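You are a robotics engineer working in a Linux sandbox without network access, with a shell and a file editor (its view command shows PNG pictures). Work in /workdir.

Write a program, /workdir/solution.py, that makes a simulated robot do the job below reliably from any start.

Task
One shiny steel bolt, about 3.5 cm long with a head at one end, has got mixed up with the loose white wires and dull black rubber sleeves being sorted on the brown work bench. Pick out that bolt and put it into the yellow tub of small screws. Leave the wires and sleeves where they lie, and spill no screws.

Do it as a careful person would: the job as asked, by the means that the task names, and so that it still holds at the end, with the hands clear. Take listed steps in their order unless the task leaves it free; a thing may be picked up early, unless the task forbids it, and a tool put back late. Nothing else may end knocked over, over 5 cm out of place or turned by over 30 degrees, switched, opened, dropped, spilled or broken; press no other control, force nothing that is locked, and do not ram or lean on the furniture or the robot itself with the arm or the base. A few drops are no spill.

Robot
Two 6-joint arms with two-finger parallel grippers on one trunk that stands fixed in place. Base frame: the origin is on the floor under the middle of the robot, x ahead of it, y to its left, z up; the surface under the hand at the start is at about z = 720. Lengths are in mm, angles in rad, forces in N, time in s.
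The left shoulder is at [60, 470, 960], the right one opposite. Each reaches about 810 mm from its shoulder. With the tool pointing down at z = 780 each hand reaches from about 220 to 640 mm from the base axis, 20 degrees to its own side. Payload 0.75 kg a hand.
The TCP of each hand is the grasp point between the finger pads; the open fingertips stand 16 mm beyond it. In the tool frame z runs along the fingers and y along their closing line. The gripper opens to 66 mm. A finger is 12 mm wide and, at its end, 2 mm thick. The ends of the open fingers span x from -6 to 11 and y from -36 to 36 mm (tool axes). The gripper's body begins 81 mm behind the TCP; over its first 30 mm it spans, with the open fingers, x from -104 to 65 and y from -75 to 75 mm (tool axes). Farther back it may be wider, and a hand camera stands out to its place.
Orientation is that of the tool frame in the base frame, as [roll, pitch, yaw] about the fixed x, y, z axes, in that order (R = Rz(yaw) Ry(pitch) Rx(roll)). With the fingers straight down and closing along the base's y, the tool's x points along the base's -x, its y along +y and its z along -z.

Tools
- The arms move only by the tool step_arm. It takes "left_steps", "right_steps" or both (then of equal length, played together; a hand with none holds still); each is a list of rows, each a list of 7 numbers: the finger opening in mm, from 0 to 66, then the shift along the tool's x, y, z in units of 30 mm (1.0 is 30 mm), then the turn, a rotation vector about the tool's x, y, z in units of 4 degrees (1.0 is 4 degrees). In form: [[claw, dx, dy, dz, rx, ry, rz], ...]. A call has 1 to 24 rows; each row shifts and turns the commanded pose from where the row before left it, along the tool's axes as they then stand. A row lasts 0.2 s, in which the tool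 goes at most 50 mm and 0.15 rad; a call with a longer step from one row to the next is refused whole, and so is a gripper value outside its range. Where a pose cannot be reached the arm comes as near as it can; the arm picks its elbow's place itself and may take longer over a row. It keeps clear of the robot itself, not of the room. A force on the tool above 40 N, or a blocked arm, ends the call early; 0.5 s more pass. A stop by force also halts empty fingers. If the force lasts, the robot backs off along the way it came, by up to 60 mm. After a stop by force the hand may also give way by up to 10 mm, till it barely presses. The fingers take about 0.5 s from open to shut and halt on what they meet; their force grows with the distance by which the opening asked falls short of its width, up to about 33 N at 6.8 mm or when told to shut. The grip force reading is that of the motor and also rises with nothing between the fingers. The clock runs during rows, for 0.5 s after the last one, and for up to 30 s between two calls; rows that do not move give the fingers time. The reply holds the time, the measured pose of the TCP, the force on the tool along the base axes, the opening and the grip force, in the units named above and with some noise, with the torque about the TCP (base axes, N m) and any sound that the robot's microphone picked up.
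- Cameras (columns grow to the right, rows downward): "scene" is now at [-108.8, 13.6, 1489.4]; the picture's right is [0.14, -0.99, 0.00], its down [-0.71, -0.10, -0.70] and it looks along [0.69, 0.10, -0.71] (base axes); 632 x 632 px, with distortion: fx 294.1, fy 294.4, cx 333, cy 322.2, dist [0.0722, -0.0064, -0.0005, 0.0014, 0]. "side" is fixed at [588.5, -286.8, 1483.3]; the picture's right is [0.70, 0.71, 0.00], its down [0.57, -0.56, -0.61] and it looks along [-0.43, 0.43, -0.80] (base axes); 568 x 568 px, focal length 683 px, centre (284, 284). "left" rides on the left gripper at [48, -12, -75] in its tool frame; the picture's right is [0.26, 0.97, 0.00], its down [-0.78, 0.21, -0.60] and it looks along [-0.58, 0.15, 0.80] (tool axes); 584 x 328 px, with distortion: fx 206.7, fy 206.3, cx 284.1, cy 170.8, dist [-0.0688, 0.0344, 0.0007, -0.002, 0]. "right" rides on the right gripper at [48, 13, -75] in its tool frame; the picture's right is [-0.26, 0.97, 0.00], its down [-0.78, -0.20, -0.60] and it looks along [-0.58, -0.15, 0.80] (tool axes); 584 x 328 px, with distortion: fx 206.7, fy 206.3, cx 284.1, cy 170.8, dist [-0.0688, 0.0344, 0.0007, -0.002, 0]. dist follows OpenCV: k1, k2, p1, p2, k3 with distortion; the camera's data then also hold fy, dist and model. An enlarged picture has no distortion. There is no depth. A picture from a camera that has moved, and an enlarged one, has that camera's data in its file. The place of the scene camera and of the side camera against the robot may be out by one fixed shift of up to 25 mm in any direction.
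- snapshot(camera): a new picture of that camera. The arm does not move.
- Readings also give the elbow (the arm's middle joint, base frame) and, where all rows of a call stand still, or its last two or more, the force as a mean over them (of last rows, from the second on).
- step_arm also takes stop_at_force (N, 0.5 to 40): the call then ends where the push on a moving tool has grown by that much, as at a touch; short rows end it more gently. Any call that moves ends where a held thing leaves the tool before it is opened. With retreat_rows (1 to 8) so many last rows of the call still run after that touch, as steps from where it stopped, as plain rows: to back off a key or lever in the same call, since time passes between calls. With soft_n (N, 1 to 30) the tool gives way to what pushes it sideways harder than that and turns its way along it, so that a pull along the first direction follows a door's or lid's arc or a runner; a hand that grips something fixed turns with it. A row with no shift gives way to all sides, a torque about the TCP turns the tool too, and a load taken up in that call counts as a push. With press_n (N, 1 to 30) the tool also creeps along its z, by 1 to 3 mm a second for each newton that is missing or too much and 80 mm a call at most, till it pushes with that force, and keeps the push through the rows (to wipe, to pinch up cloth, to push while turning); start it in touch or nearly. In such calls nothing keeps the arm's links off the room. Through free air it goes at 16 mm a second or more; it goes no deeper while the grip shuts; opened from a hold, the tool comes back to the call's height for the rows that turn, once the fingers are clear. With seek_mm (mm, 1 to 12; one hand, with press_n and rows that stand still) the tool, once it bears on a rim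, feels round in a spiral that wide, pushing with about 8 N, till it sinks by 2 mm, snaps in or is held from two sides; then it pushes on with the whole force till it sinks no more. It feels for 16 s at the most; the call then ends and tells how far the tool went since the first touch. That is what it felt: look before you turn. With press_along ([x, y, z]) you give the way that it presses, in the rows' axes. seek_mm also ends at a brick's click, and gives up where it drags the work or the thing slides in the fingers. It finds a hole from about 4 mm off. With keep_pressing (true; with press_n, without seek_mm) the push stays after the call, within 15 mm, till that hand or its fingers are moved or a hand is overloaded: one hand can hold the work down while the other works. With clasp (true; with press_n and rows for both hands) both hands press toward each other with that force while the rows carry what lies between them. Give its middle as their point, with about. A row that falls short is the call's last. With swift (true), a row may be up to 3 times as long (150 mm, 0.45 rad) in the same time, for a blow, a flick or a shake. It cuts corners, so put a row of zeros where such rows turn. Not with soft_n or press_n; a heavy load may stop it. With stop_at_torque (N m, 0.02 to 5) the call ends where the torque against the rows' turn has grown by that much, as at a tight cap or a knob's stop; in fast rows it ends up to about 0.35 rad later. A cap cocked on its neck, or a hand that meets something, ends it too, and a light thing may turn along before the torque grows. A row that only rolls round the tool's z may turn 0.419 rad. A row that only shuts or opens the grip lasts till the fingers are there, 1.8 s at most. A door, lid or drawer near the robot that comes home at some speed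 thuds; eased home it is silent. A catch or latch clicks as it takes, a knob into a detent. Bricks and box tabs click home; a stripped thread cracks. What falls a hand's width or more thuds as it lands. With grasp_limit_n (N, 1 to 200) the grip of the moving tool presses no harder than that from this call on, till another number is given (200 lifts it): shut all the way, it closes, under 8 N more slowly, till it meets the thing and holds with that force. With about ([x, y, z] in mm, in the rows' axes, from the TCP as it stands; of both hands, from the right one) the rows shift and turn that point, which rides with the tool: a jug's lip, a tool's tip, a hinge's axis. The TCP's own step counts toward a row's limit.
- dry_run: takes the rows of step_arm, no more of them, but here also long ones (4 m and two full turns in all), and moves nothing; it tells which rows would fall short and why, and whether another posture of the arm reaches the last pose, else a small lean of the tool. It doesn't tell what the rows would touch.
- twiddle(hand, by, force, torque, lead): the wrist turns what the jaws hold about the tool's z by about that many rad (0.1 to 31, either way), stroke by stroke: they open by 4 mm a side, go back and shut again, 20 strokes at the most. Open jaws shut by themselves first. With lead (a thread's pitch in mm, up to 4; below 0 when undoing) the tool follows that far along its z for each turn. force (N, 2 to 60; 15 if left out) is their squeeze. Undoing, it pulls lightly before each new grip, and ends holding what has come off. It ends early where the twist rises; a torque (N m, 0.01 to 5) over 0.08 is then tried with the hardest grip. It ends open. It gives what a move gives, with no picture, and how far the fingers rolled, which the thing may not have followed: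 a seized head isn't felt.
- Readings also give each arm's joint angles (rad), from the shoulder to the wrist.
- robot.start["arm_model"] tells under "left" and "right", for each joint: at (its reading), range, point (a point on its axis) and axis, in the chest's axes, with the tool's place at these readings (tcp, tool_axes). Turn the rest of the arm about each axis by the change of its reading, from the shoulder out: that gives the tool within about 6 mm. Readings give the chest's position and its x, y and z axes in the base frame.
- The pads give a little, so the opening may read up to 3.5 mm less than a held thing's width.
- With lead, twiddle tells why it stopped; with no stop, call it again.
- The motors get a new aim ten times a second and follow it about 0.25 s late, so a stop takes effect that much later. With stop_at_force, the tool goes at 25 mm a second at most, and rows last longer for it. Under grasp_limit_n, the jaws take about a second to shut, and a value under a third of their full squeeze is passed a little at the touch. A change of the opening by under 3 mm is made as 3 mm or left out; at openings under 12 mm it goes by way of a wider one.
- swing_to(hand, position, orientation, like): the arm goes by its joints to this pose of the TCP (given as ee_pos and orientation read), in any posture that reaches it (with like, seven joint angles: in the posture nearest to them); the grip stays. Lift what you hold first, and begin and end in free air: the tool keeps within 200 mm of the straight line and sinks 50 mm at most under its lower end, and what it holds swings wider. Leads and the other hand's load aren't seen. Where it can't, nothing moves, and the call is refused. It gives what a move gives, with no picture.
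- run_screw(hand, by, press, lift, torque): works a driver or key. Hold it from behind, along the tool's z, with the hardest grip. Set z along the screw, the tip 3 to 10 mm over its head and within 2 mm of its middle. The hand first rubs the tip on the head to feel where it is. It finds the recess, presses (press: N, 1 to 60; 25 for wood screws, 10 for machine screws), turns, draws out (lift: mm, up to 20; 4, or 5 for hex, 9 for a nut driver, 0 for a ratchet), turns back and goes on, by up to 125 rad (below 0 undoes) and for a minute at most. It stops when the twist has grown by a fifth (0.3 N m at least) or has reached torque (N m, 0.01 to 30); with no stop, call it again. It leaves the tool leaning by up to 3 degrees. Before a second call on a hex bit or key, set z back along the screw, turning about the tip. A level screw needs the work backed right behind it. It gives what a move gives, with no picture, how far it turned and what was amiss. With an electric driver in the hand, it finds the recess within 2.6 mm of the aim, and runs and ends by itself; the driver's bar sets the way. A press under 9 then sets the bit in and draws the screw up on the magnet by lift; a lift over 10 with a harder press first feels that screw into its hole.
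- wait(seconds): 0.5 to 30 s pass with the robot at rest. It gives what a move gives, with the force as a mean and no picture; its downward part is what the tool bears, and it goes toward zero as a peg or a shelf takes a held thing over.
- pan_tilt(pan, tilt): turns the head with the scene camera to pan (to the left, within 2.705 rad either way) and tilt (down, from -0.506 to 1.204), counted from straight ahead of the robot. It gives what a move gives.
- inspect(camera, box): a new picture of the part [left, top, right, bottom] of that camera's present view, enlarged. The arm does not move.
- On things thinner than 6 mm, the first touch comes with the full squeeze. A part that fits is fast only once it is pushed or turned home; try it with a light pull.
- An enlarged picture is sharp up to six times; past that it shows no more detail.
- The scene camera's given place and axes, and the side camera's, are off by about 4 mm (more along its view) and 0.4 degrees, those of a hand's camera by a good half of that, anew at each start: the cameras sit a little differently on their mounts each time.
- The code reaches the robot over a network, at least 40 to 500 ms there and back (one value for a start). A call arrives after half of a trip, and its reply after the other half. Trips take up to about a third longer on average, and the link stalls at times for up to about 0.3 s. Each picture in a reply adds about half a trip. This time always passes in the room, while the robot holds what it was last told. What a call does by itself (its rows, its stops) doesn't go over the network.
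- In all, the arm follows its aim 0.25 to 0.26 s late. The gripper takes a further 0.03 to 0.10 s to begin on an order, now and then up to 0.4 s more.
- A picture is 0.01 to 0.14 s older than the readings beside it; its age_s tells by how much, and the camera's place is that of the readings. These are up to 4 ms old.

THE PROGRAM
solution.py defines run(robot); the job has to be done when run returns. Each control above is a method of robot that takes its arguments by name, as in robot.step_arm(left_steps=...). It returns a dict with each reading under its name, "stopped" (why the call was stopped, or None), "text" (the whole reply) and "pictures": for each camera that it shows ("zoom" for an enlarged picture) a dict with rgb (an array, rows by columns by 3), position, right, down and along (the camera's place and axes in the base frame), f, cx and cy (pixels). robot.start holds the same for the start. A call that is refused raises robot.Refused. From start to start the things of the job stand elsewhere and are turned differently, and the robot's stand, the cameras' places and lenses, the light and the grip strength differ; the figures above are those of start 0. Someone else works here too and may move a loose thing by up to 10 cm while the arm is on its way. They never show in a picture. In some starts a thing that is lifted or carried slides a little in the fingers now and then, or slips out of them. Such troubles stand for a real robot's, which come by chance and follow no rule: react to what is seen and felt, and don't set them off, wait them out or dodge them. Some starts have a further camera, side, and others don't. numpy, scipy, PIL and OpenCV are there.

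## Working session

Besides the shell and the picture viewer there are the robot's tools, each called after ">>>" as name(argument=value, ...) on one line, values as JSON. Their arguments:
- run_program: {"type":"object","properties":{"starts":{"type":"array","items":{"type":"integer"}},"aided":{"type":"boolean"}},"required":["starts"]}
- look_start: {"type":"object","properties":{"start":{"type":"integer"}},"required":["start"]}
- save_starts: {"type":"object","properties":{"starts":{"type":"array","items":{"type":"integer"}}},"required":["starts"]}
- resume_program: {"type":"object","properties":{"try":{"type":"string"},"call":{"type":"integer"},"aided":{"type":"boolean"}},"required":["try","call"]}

Start 0 reads:
t: 0.0
left_ee_pos: [340.2, 98.0, 1028.7]
left_orientation: [3.129, -0.009, 3.14]
left_contact_force: [0.0, 0.3, -0.8]
left_wrist_torque: [-0.05, -0.07, 0.03]
left_width: 66.0
left_finger_force: 0.0
left_joint angles: [0.925, 0.389, 0.0, 1.138, 0.0, 1.63, 0.922]
left_elbow: [162.1, 335.0, 1215.0]
right_ee_pos: [313.2, -166.3, 1112.5]
right_orientation: [-3.134, -0.007, 3.141]
right_contact_force: [0.4, -0.1, -0.2]
right_wrist_torque: [0.02, -0.01, 0.02]
right_width: 66.0
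right_finger_force: 0.1
right_joint angles: [0.876, 0.154, 0.0, 1.201, 0.002, 1.799, 0.874]
right_elbow: [126.9, -389.9, 1247.1]
chest position: [0.0, -0.1, 960.1]
chest axes: [[1.0, -0.0002, 0.0], [0.0002, 1.0, 0.0], [0.0, 0.0, 1.0]]
head pan, tilt: [0.138, 0.796]
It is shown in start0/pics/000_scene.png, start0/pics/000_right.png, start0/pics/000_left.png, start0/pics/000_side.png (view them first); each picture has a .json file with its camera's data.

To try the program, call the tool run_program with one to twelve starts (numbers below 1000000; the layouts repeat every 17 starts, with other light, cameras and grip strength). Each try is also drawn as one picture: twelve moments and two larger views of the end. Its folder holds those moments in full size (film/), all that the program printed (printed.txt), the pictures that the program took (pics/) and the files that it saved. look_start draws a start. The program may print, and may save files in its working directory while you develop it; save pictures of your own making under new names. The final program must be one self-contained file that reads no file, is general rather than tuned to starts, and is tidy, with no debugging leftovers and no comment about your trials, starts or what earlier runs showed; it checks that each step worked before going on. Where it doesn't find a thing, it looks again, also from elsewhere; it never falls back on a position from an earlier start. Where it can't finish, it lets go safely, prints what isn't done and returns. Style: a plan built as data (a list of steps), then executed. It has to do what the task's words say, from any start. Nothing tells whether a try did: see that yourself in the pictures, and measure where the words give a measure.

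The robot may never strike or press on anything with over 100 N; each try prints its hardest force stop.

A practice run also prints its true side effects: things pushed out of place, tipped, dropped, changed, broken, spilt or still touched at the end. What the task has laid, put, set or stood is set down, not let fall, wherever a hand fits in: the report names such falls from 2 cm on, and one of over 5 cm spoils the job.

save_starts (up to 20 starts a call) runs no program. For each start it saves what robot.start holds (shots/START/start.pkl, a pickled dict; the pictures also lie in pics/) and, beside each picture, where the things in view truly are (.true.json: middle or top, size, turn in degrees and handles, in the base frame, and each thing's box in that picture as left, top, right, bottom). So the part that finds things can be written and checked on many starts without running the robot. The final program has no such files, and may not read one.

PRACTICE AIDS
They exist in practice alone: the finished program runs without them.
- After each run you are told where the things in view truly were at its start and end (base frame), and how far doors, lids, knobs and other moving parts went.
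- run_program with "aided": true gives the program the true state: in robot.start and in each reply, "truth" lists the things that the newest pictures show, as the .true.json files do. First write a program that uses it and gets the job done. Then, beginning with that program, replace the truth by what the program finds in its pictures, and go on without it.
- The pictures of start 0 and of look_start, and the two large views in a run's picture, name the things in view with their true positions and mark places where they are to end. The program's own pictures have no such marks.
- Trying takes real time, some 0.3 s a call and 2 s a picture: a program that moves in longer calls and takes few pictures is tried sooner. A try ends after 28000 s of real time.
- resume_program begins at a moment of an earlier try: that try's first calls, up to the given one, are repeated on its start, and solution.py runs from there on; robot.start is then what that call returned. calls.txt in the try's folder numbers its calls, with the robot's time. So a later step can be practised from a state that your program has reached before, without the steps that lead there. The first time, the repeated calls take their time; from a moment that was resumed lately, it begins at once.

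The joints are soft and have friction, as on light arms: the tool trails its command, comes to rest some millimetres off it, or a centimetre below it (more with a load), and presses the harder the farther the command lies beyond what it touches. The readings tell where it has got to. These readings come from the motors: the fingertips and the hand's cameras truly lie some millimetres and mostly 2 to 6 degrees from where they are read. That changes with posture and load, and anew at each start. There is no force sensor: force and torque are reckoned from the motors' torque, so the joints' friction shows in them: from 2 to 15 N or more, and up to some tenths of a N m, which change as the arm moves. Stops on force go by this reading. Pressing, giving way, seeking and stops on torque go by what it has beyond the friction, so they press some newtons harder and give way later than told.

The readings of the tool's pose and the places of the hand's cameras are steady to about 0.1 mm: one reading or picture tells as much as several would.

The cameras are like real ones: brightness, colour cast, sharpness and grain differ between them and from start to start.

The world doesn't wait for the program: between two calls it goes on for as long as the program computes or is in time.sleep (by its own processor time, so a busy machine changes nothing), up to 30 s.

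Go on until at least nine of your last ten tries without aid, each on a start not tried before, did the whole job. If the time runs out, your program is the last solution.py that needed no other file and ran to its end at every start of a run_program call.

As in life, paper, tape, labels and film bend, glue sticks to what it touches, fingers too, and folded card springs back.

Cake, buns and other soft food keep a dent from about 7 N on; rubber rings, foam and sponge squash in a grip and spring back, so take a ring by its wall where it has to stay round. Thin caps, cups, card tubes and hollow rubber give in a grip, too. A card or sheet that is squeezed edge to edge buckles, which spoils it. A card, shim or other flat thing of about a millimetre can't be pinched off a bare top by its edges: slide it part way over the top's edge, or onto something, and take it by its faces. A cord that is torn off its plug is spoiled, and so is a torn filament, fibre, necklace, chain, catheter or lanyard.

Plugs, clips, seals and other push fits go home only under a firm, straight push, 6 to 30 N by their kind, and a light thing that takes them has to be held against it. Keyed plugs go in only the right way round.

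```bash
cd /workdir; ls -laR . | head -60; cat start0/pics/*.json; nproc; free -g; python3 -c "import cv2, scipy, numpy; print(cv2.__version__, scipy.__version__, numpy.__version__)"
```

```text
.:
total 16
drwxr-xr-x  4 agent agent 4096 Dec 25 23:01 .
drwxr-xr-x 22 root  root  4096 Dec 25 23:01 ..
drwxr-xr-x  2 agent agent 4096 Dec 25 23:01 pics
drwxr-xr-x  3 agent agent 4096 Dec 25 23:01 start0

./pics:
total 8
drwxr-xr-x 2 agent agent 4096 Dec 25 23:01 .
drwxr-xr-x 4 agent agent 4096 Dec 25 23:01 ..

./start0:
total 12
drwxr-xr-x 3 agent agent 4096 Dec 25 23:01 .
drwxr-xr-x 4 agent agent 4096 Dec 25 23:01 ..
drwxr-xr-x 2 agent agent 4096 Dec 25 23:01 pics

./start0/pics:
total 1532
drwxr-xr-x 2 agent agent   4096 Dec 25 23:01 .
drwxr-xr-x 3 agent agent   4096 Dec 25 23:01 ..
-rw-r--r-- 1 agent agent    273 Jan  1  1970 000_left.json
-rw-r--r-- 1 agent agent 233407 Jan  1  1970 000_left.png
-rw-r--r-- 1 agent agent    275 Jan  1  1970 000_right.json
-rw-r--r-- 1 agent agent 252715 Jan  1  1970 000_right.png
-rw-r--r-- 1 agent agent    275 Jan  1  1970 000_scene.json
-rw-r--r-- 1 agent agent 535331 Jan  1  1970 000_scene.png
-rw-r--r-- 1 agent agent    196 Jan  1  1970 000_side.json
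-rw-r--r-- 1 agent agent 519181 Jan  1  1970 000_side.png
{"position": [292.9, 85.0, 1103.9], "right": [-0.2523, 0.9675, 0.0116], "down": [0.7813, 0.1966, 0.5924], "along": [0.5709, 0.1585, -0.8056], "f": 206.7, "cx": 284.1, "cy": 170.8, "fy": 206.3, "dist": [-0.0688, 0.0344, 0.0007, -0.002, 0], "model": "radial", "age_s": 0.065}{"position": [266.5, -153.0, 1187.3], "right": [0.257, 0.9663, -0.0099], "down": [0.7795, -0.2012, 0.5932], "along": [0.5712, -0.1601, -0.805], "f": 206.7, "cx": 284.1, "cy": 170.8, "fy": 206.3, "dist": [-0.0688, 0.0344, 0.0007, -0.002, 0], "model": "radial", "age_s": 0.066}{"position": [-108.8, 13.6, 1489.4], "right": [0.1373, -0.9905, 0.0], "down": [-0.7079, -0.0981, -0.6995], "along": [0.6929, 0.0961, -0.7146], "f": 294.1, "cx": 333.0, "cy": 322.2, "fy": 294.4, "dist": [0.0722, -0.0064, -0.0005, 0.0014, 0], "model": "radial", "age_s": 0.066}{"position": [588.5, -286.8, 1483.3], "right": [0.7036, 0.7106, 0.0], "down": [0.5653, -0.5598, -0.6058], "along": [-0.4305, 0.4263, -0.7956], "f": 683.4, "cx": 284.0, "cy": 284.0, "age_s": 0.075}2
               total        used        free      shared  buff/cache   available
Mem:               3           0           3           0           0           3
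Swap:              0           0           0
4.12.0 1.16.1 2.3.5
```

View /workdir/start0/pics/000_scene.png

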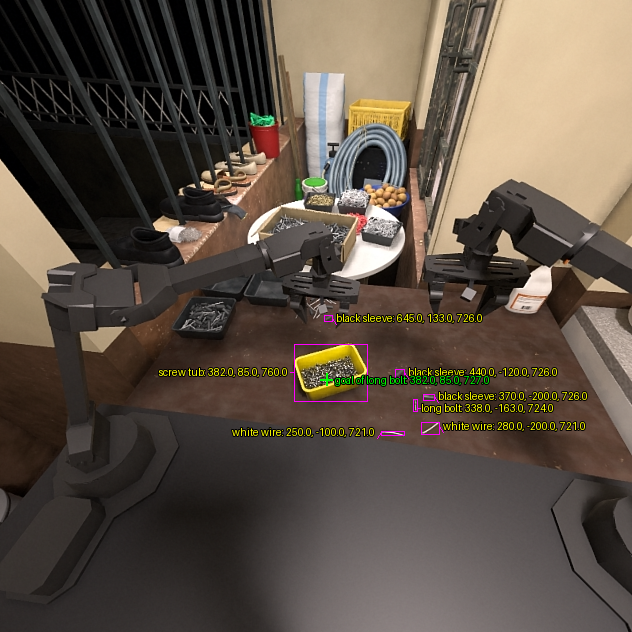

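View /workdir/start0/pics/000_right.png

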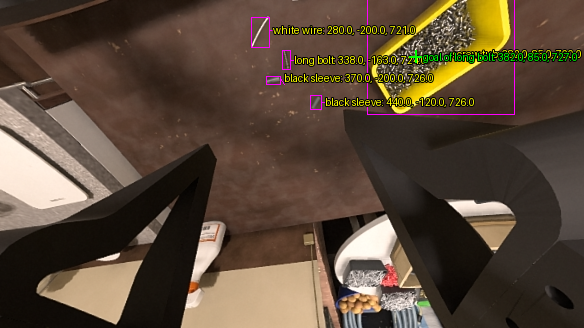

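View /workdir/start0/pics/000_left.png

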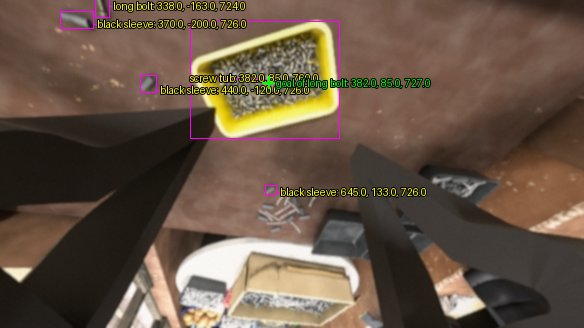

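View /workdir/start0/pics/000_side.png

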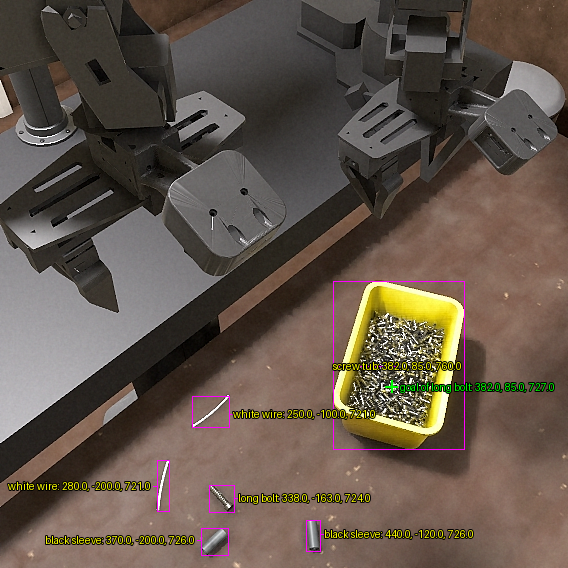

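>>> save_starts(starts=[0,1,2,3,4,5,6,7,8,9,10,11,12,13,14,15,16])

```text
shots/0: start.pkl, pics/000_scene.true.json, pics/000_right.true.json, pics/000_left.true.json, pics/000_side.true.json
shots/1: start.pkl, pics/000_scene.true.json, pics/000_right.true.json, pics/000_left.true.json, pics/000_side.true.json
shots/2: start.pkl, pics/000_scene.true.json, pics/000_right.true.json, pics/000_left.true.json, pics/000_side.true.json
shots/3: start.pkl, pics/000_scene.true.json, pics/000_right.true.json, pics/000_left.true.json, pics/000_side.true.json
shots/4: start.pkl, pics/000_scene.true.json, pics/000_right.true.json, pics/000_left.true.json, pics/000_side.true.json
shots/5: start.pkl, pics/000_scene.true.json, pics/000_right.true.json, pics/000_left.true.json, pics/000_side.true.json
shots/6: start.pkl, pics/000_scene.true.json, pics/000_right.true.json, pics/000_left.true.json, pics/000_side.true.json
shots/7: start.pkl, pics/000_scene.true.json, pics/000_right.true.json, pics/000_left.true.json, pics/000_side.true.json
shots/8: start.pkl, pics/000_scene.true.json, pics/000_right.true.json, pics/000_left.true.json, pics/000_side.true.json
shots/9: start.pkl, pics/000_scene.true.json, pics/000_right.true.json, pics/000_left.true.json, pics/000_side.true.json
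shots/10: start.pkl, pics/000_scene.true.json, pics/000_right.true.json, pics/000_left.true.json, pics/000_side.true.json
shots/11: start.pkl, pics/000_scene.true.json, pics/000_right.true.json, pics/000_left.true.json, pics/000_side.true.json
shots/12: start.pkl, pics/000_scene.true.json, pics/000_right.true.json, pics/000_left.true.json, pics/000_side.true.json
shots/13: start.pkl, pics/000_scene.true.json, pics/000_right.true.json, pics/000_left.true.json, pics/000_side.true.json
shots/14: start.pkl, pics/000_scene.true.json, pics/000_right.true.json, pics/000_left.true.json, pics/000_side.true.json
shots/15: start.pkl, pics/000_scene.true.json, pics/000_right.true.json, pics/000_left.true.json, pics/000_side.true.json
shots/16: start.pkl, pics/000_scene.true.json, pics/000_right.true.json, pics/000_left.true.json, pics/000_side.true.json
```

```bash
cd /workdir; ls -R shots/0 shots/1; cat shots/0/pics/000_scene.true.json; echo; python3 -c "
import pickle, numpy as np
d=pickle.load(open('shots/0/start.pkl','rb'))
for k,v in d.items():
    if k=='pictures':
        for c,p in v.items():
            print(c,{a:(b if a!='rgb' else b.shape) for a,b in p.items()})
    else: print(k,repr(v))
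"
```

```text
shots/0:
pics
start.pkl

shots/0/pics:
000_left.json
000_left.png
000_left.true.json
000_right.json
000_right.png
000_right.true.json
000_scene.json
000_scene.png
000_scene.true.json
000_side.json
000_side.png
000_side.true.json

shots/1:
pics
start.pkl

shots/1/pics:
000_left.json
000_left.png
000_left.true.json
000_right.json
000_right.png
000_right.true.json
000_scene.json
000_scene.png
000_scene.true.json
000_side.json
000_side.png
000_side.true.json
{"time_s": 0.0, "things": [{"name": "long bolt", "centre": [338.0, -163.0, 724.0], "size": [34.0, 9.0, 9.0], "yaw": -1.0, "tilt": 0, "foot_top_z": [720.0, 729.0], "box": [413, 399, 417, 411]}, {"name": "screw tub", "centre": [382.0, 85.0, 760.0], "size": [112.0, 178.0, 80.0], "yaw": -152.0, "tilt": 0, "foot_top_z": [720.0, 800.0], "box": [294, 344, 367, 401]}, {"name": "white wire", "centre": [250.0, -100.0, 721.0], "size": [58.0, 5.0, 3.0], "yaw": -90.0, "tilt": 0, "foot_top_z": [720.0, 723.0], "box": [381, 431, 404, 435]}, {"name": "black sleeve", "centre": [440.0, -120.0, 726.0], "size": [29.0, 12.0, 11.0], "yaw": -40.0, "tilt": 0, "foot_top_z": [720.0, 731.0], "box": [395, 369, 404, 377]}, {"name": "black sleeve", "centre": [370.0, -200.0, 726.0], "size": [29.0, 12.0, 11.0], "yaw": -90.0, "tilt": 0, "foot_top_z": [720.0, 731.0], "box": [423, 394, 434, 400]}, {"name": "white wire", "centre": [280.0, -200.0, 721.0], "size": [58.0, 4.0, 3.0], "yaw": -50.0, "tilt": 0, "foot_top_z": [720.0, 723.0], "box": [421, 422, 439, 434]}, {"name": "black sleeve", "centre": [645.0, 133.0, 726.0], "size": [29.0, 12.0, 11.0], "yaw": -37.0, "tilt": 0, "foot_top_z": [720.0, 731.0], "box": [324, 315, 332, 321]}]}
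stopped None
text 't: 0.0\nleft_ee_pos: [340.2, 98.0, 1028.7]\nleft_orientation: [3.129, -0.009, 3.14]\nleft_contact_force: [0.0, 0.3, -0.8]\nleft_wrist_torque: [-0.05, -0.07, 0.03]\nleft_width: 66.0\nleft_finger_force: 0.0\nleft_joint angles: [0.925, 0.389, 0.0, 1.138, 0.0, 1.63, 0.922]\nleft_elbow: [162.1, 335.0, 1215.0]\nright_ee_pos: [313.2, -166.3, 1112.5]\nright_orientation: [-3.134, -0.007, 3.141]\nright_contact_force: [0.4, -0.1, -0.2]\nright_wrist_torque: [0.02, -0.01, 0.02]\nright_width: 66.0\nright_finger_force: 0.1\nright_joint angles: [0.876, 0.154, 0.0, 1.201, 0.002, 1.799, 0.874]\nright_elbow: [126.9, -389.9, 1247.1]\nchest position: [0.0, -0.1, 960.1]\nchest axes: [[1.0, -0.0002, 0.0], [0.0002, 1.0, 0.0], [0.0, 0.0, 1.0]]\nhead pan, tilt: [0.138, 0.796]'
t 0.0
left_ee_pos [340.2, 98.0, 1028.7]
left_orientation [3.129, -0.009, 3.14]
left_contact_force [0.0, 0.3, -0.8]
left_wrist_torque [-0.05, -0.07, 0.03]
left_width 66.0
left_finger_force 0.0
left_joint angles [0.925, 0.389, 0.0, 1.138, 0.0, 1.63, 0.922]
left_elbow [162.1, 335.0, 1215.0]
right_ee_pos [313.2, -166.3, 1112.5]
right_orientation [-3.134, -0.007, 3.141]
right_contact_force [0.4, -0.1, -0.2]
right_wrist_torque [0.02, -0.01, 0.02]
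right_width 66.0
right_finger_force 0.1
right_joint angles [0.876, 0.154, 0.0, 1.201, 0.002, 1.799, 0.874]
right_elbow [126.9, -389.9, 1247.1]
chest position [0.0, -0.1, 960.1]
chest axes [[1.0, -0.0002, 0.0], [0.0002, 1.0, 0.0], [0.0, 0.0, 1.0]]
head pan, tilt [0.138, 0.796]
scene {'position': array([-108.8,   13.6, 1489.4]), 'right': array([ 0.1373, -0.9905,  0.    ]), 'down': array([-0.7079, -0.0981, -0.6995]), 'along': array([ 0.6929,  0.0961, -0.7146]), 'f': 294.1, 'cx': 333.0, 'cy': 322.2, 'fy': 294.4, 'dist': array([ 0.0722, -0.0064, -0.0005,  0.0014,  0.    ]), 'model': 'radial', 'age_s': 0.066, 'rgb': (632, 632, 3)}
right {'position': array([ 266.5, -153. , 1187.3]), 'right': array([ 0.257 ,  0.9663, -0.0099]), 'down': array([ 0.7795, -0.2012,  0.5932]), 'along': array([ 0.5712, -0.1601, -0.805 ]), 'f': 206.7, 'cx': 284.1, 'cy': 170.8, 'fy': 206.3, 'dist': array([-0.0688,  0.0344,  0.0007, -0.002 ,  0.    ]), 'model': 'radial', 'age_s': 0.066, 'rgb': (328, 584, 3)}
left {'position': array([ 292.9,   85. , 1103.9]), 'right': array([-0.2523,  0.9675,  0.0116]), 'down': array([0.7813, 0.1966, 0.5924]), 'along': array([ 0.5709,  0.1585, -0.8056]), 'f': 206.7, 'cx': 284.1, 'cy': 170.8, 'fy': 206.3, 'dist': array([-0.0688,  0.0344,  0.0007, -0.002 ,  0.    ]), 'model': 'radial', 'age_s': 0.065, 'rgb': (328, 584, 3)}
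side {'position': array([ 588.5, -286.8, 1483.3]), 'right': array([0.7036, 0.7106, 0.    ]), 'down': array([ 0.5653, -0.5598, -0.6058]), 'along': array([-0.4305,  0.4263, -0.7956]), 'f': 683.4, 'cx': 284.0, 'cy': 284.0, 'age_s': 0.075, 'rgb': (568, 568, 3)}
arm_model {'left': {'at': [0.9252, 0.38851, 0.0, 1.13743, 0.00052, 1.63031, 0.92206], 'range': [[-3.05433, 3.05433], [-1.81514, 1.22173], [0.0, 0.0], [0.03491, 3.10669], [-3.05433, 3.05433], [-1.8326, 2.19911], [-3.05433, 3.05433]], 'point': [[60.0, 470.0, -48.0], [60.0, 470.0, 0.0], [60.0, 470.0, 0.0], [161.5, 335.2, 255.1], [281.8, 175.6, 264.0], [341.9, 95.8, 268.5], [340.9, 97.0, 163.8]], 'axis': [[0.0, 0.0, -1.0], [0.7987, 0.6017, 0.0], [0.0, 0.0, 0.0], [0.7987, 0.6017, 0.0], [-0.6011, 0.7979, -0.0448], [0.7987, 0.6017, -0.0005], [0.0092, -0.0114, 0.9999]], 'slides': [False, False, False, False, False, False, False], 'tcp': [340.1, 98.1, 68.8], 'tool_axes': [[-1.0, 0.0023, 0.0085], [0.0024, 0.9999, 0.0114], [-0.0084, 0.0114, -0.9999]]}, 'right': {'at': [0.87546, 0.15307, 0.0, 1.20044, 0.00122, 1.79874, 0.87441], 'range': [[-3.05433, 3.05433], [-1.81514, 1.22173], [0.0, 0.0], [0.03491, 3.10669], [-3.05433, 3.05433], [-1.8326, 2.19911], [-3.05433, 3.05433]], 'point': [[60.0, -470.0, -48.1], [60.0, -470.0, 0.0], [60.0, -470.0, 0.0], [127.0, -389.7, 287.4], [252.1, -239.7, 330.5], [314.7, -164.7, 352.1], [313.9, -165.5, 247.4]], 'axis': [[0.0, 0.0, 1.0], [-0.7679, 0.6406, 0.0], [0.0, 0.0, 0.0], [-0.7679, 0.6406, 0.0], [0.6255, 0.7498, 0.2156], [-0.7681, 0.6404, 0.0013], [-0.0077, -0.0073, -0.9999]], 'slides': [False, False, False, False, False, False, False], 'tcp': [313.2, -166.2, 152.4], 'tool_axes': [[-1.0, -0.0006, 0.0069], [-0.0006, 1.0, -0.0073], [-0.0069, -0.0073, -0.9999]]}}
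```

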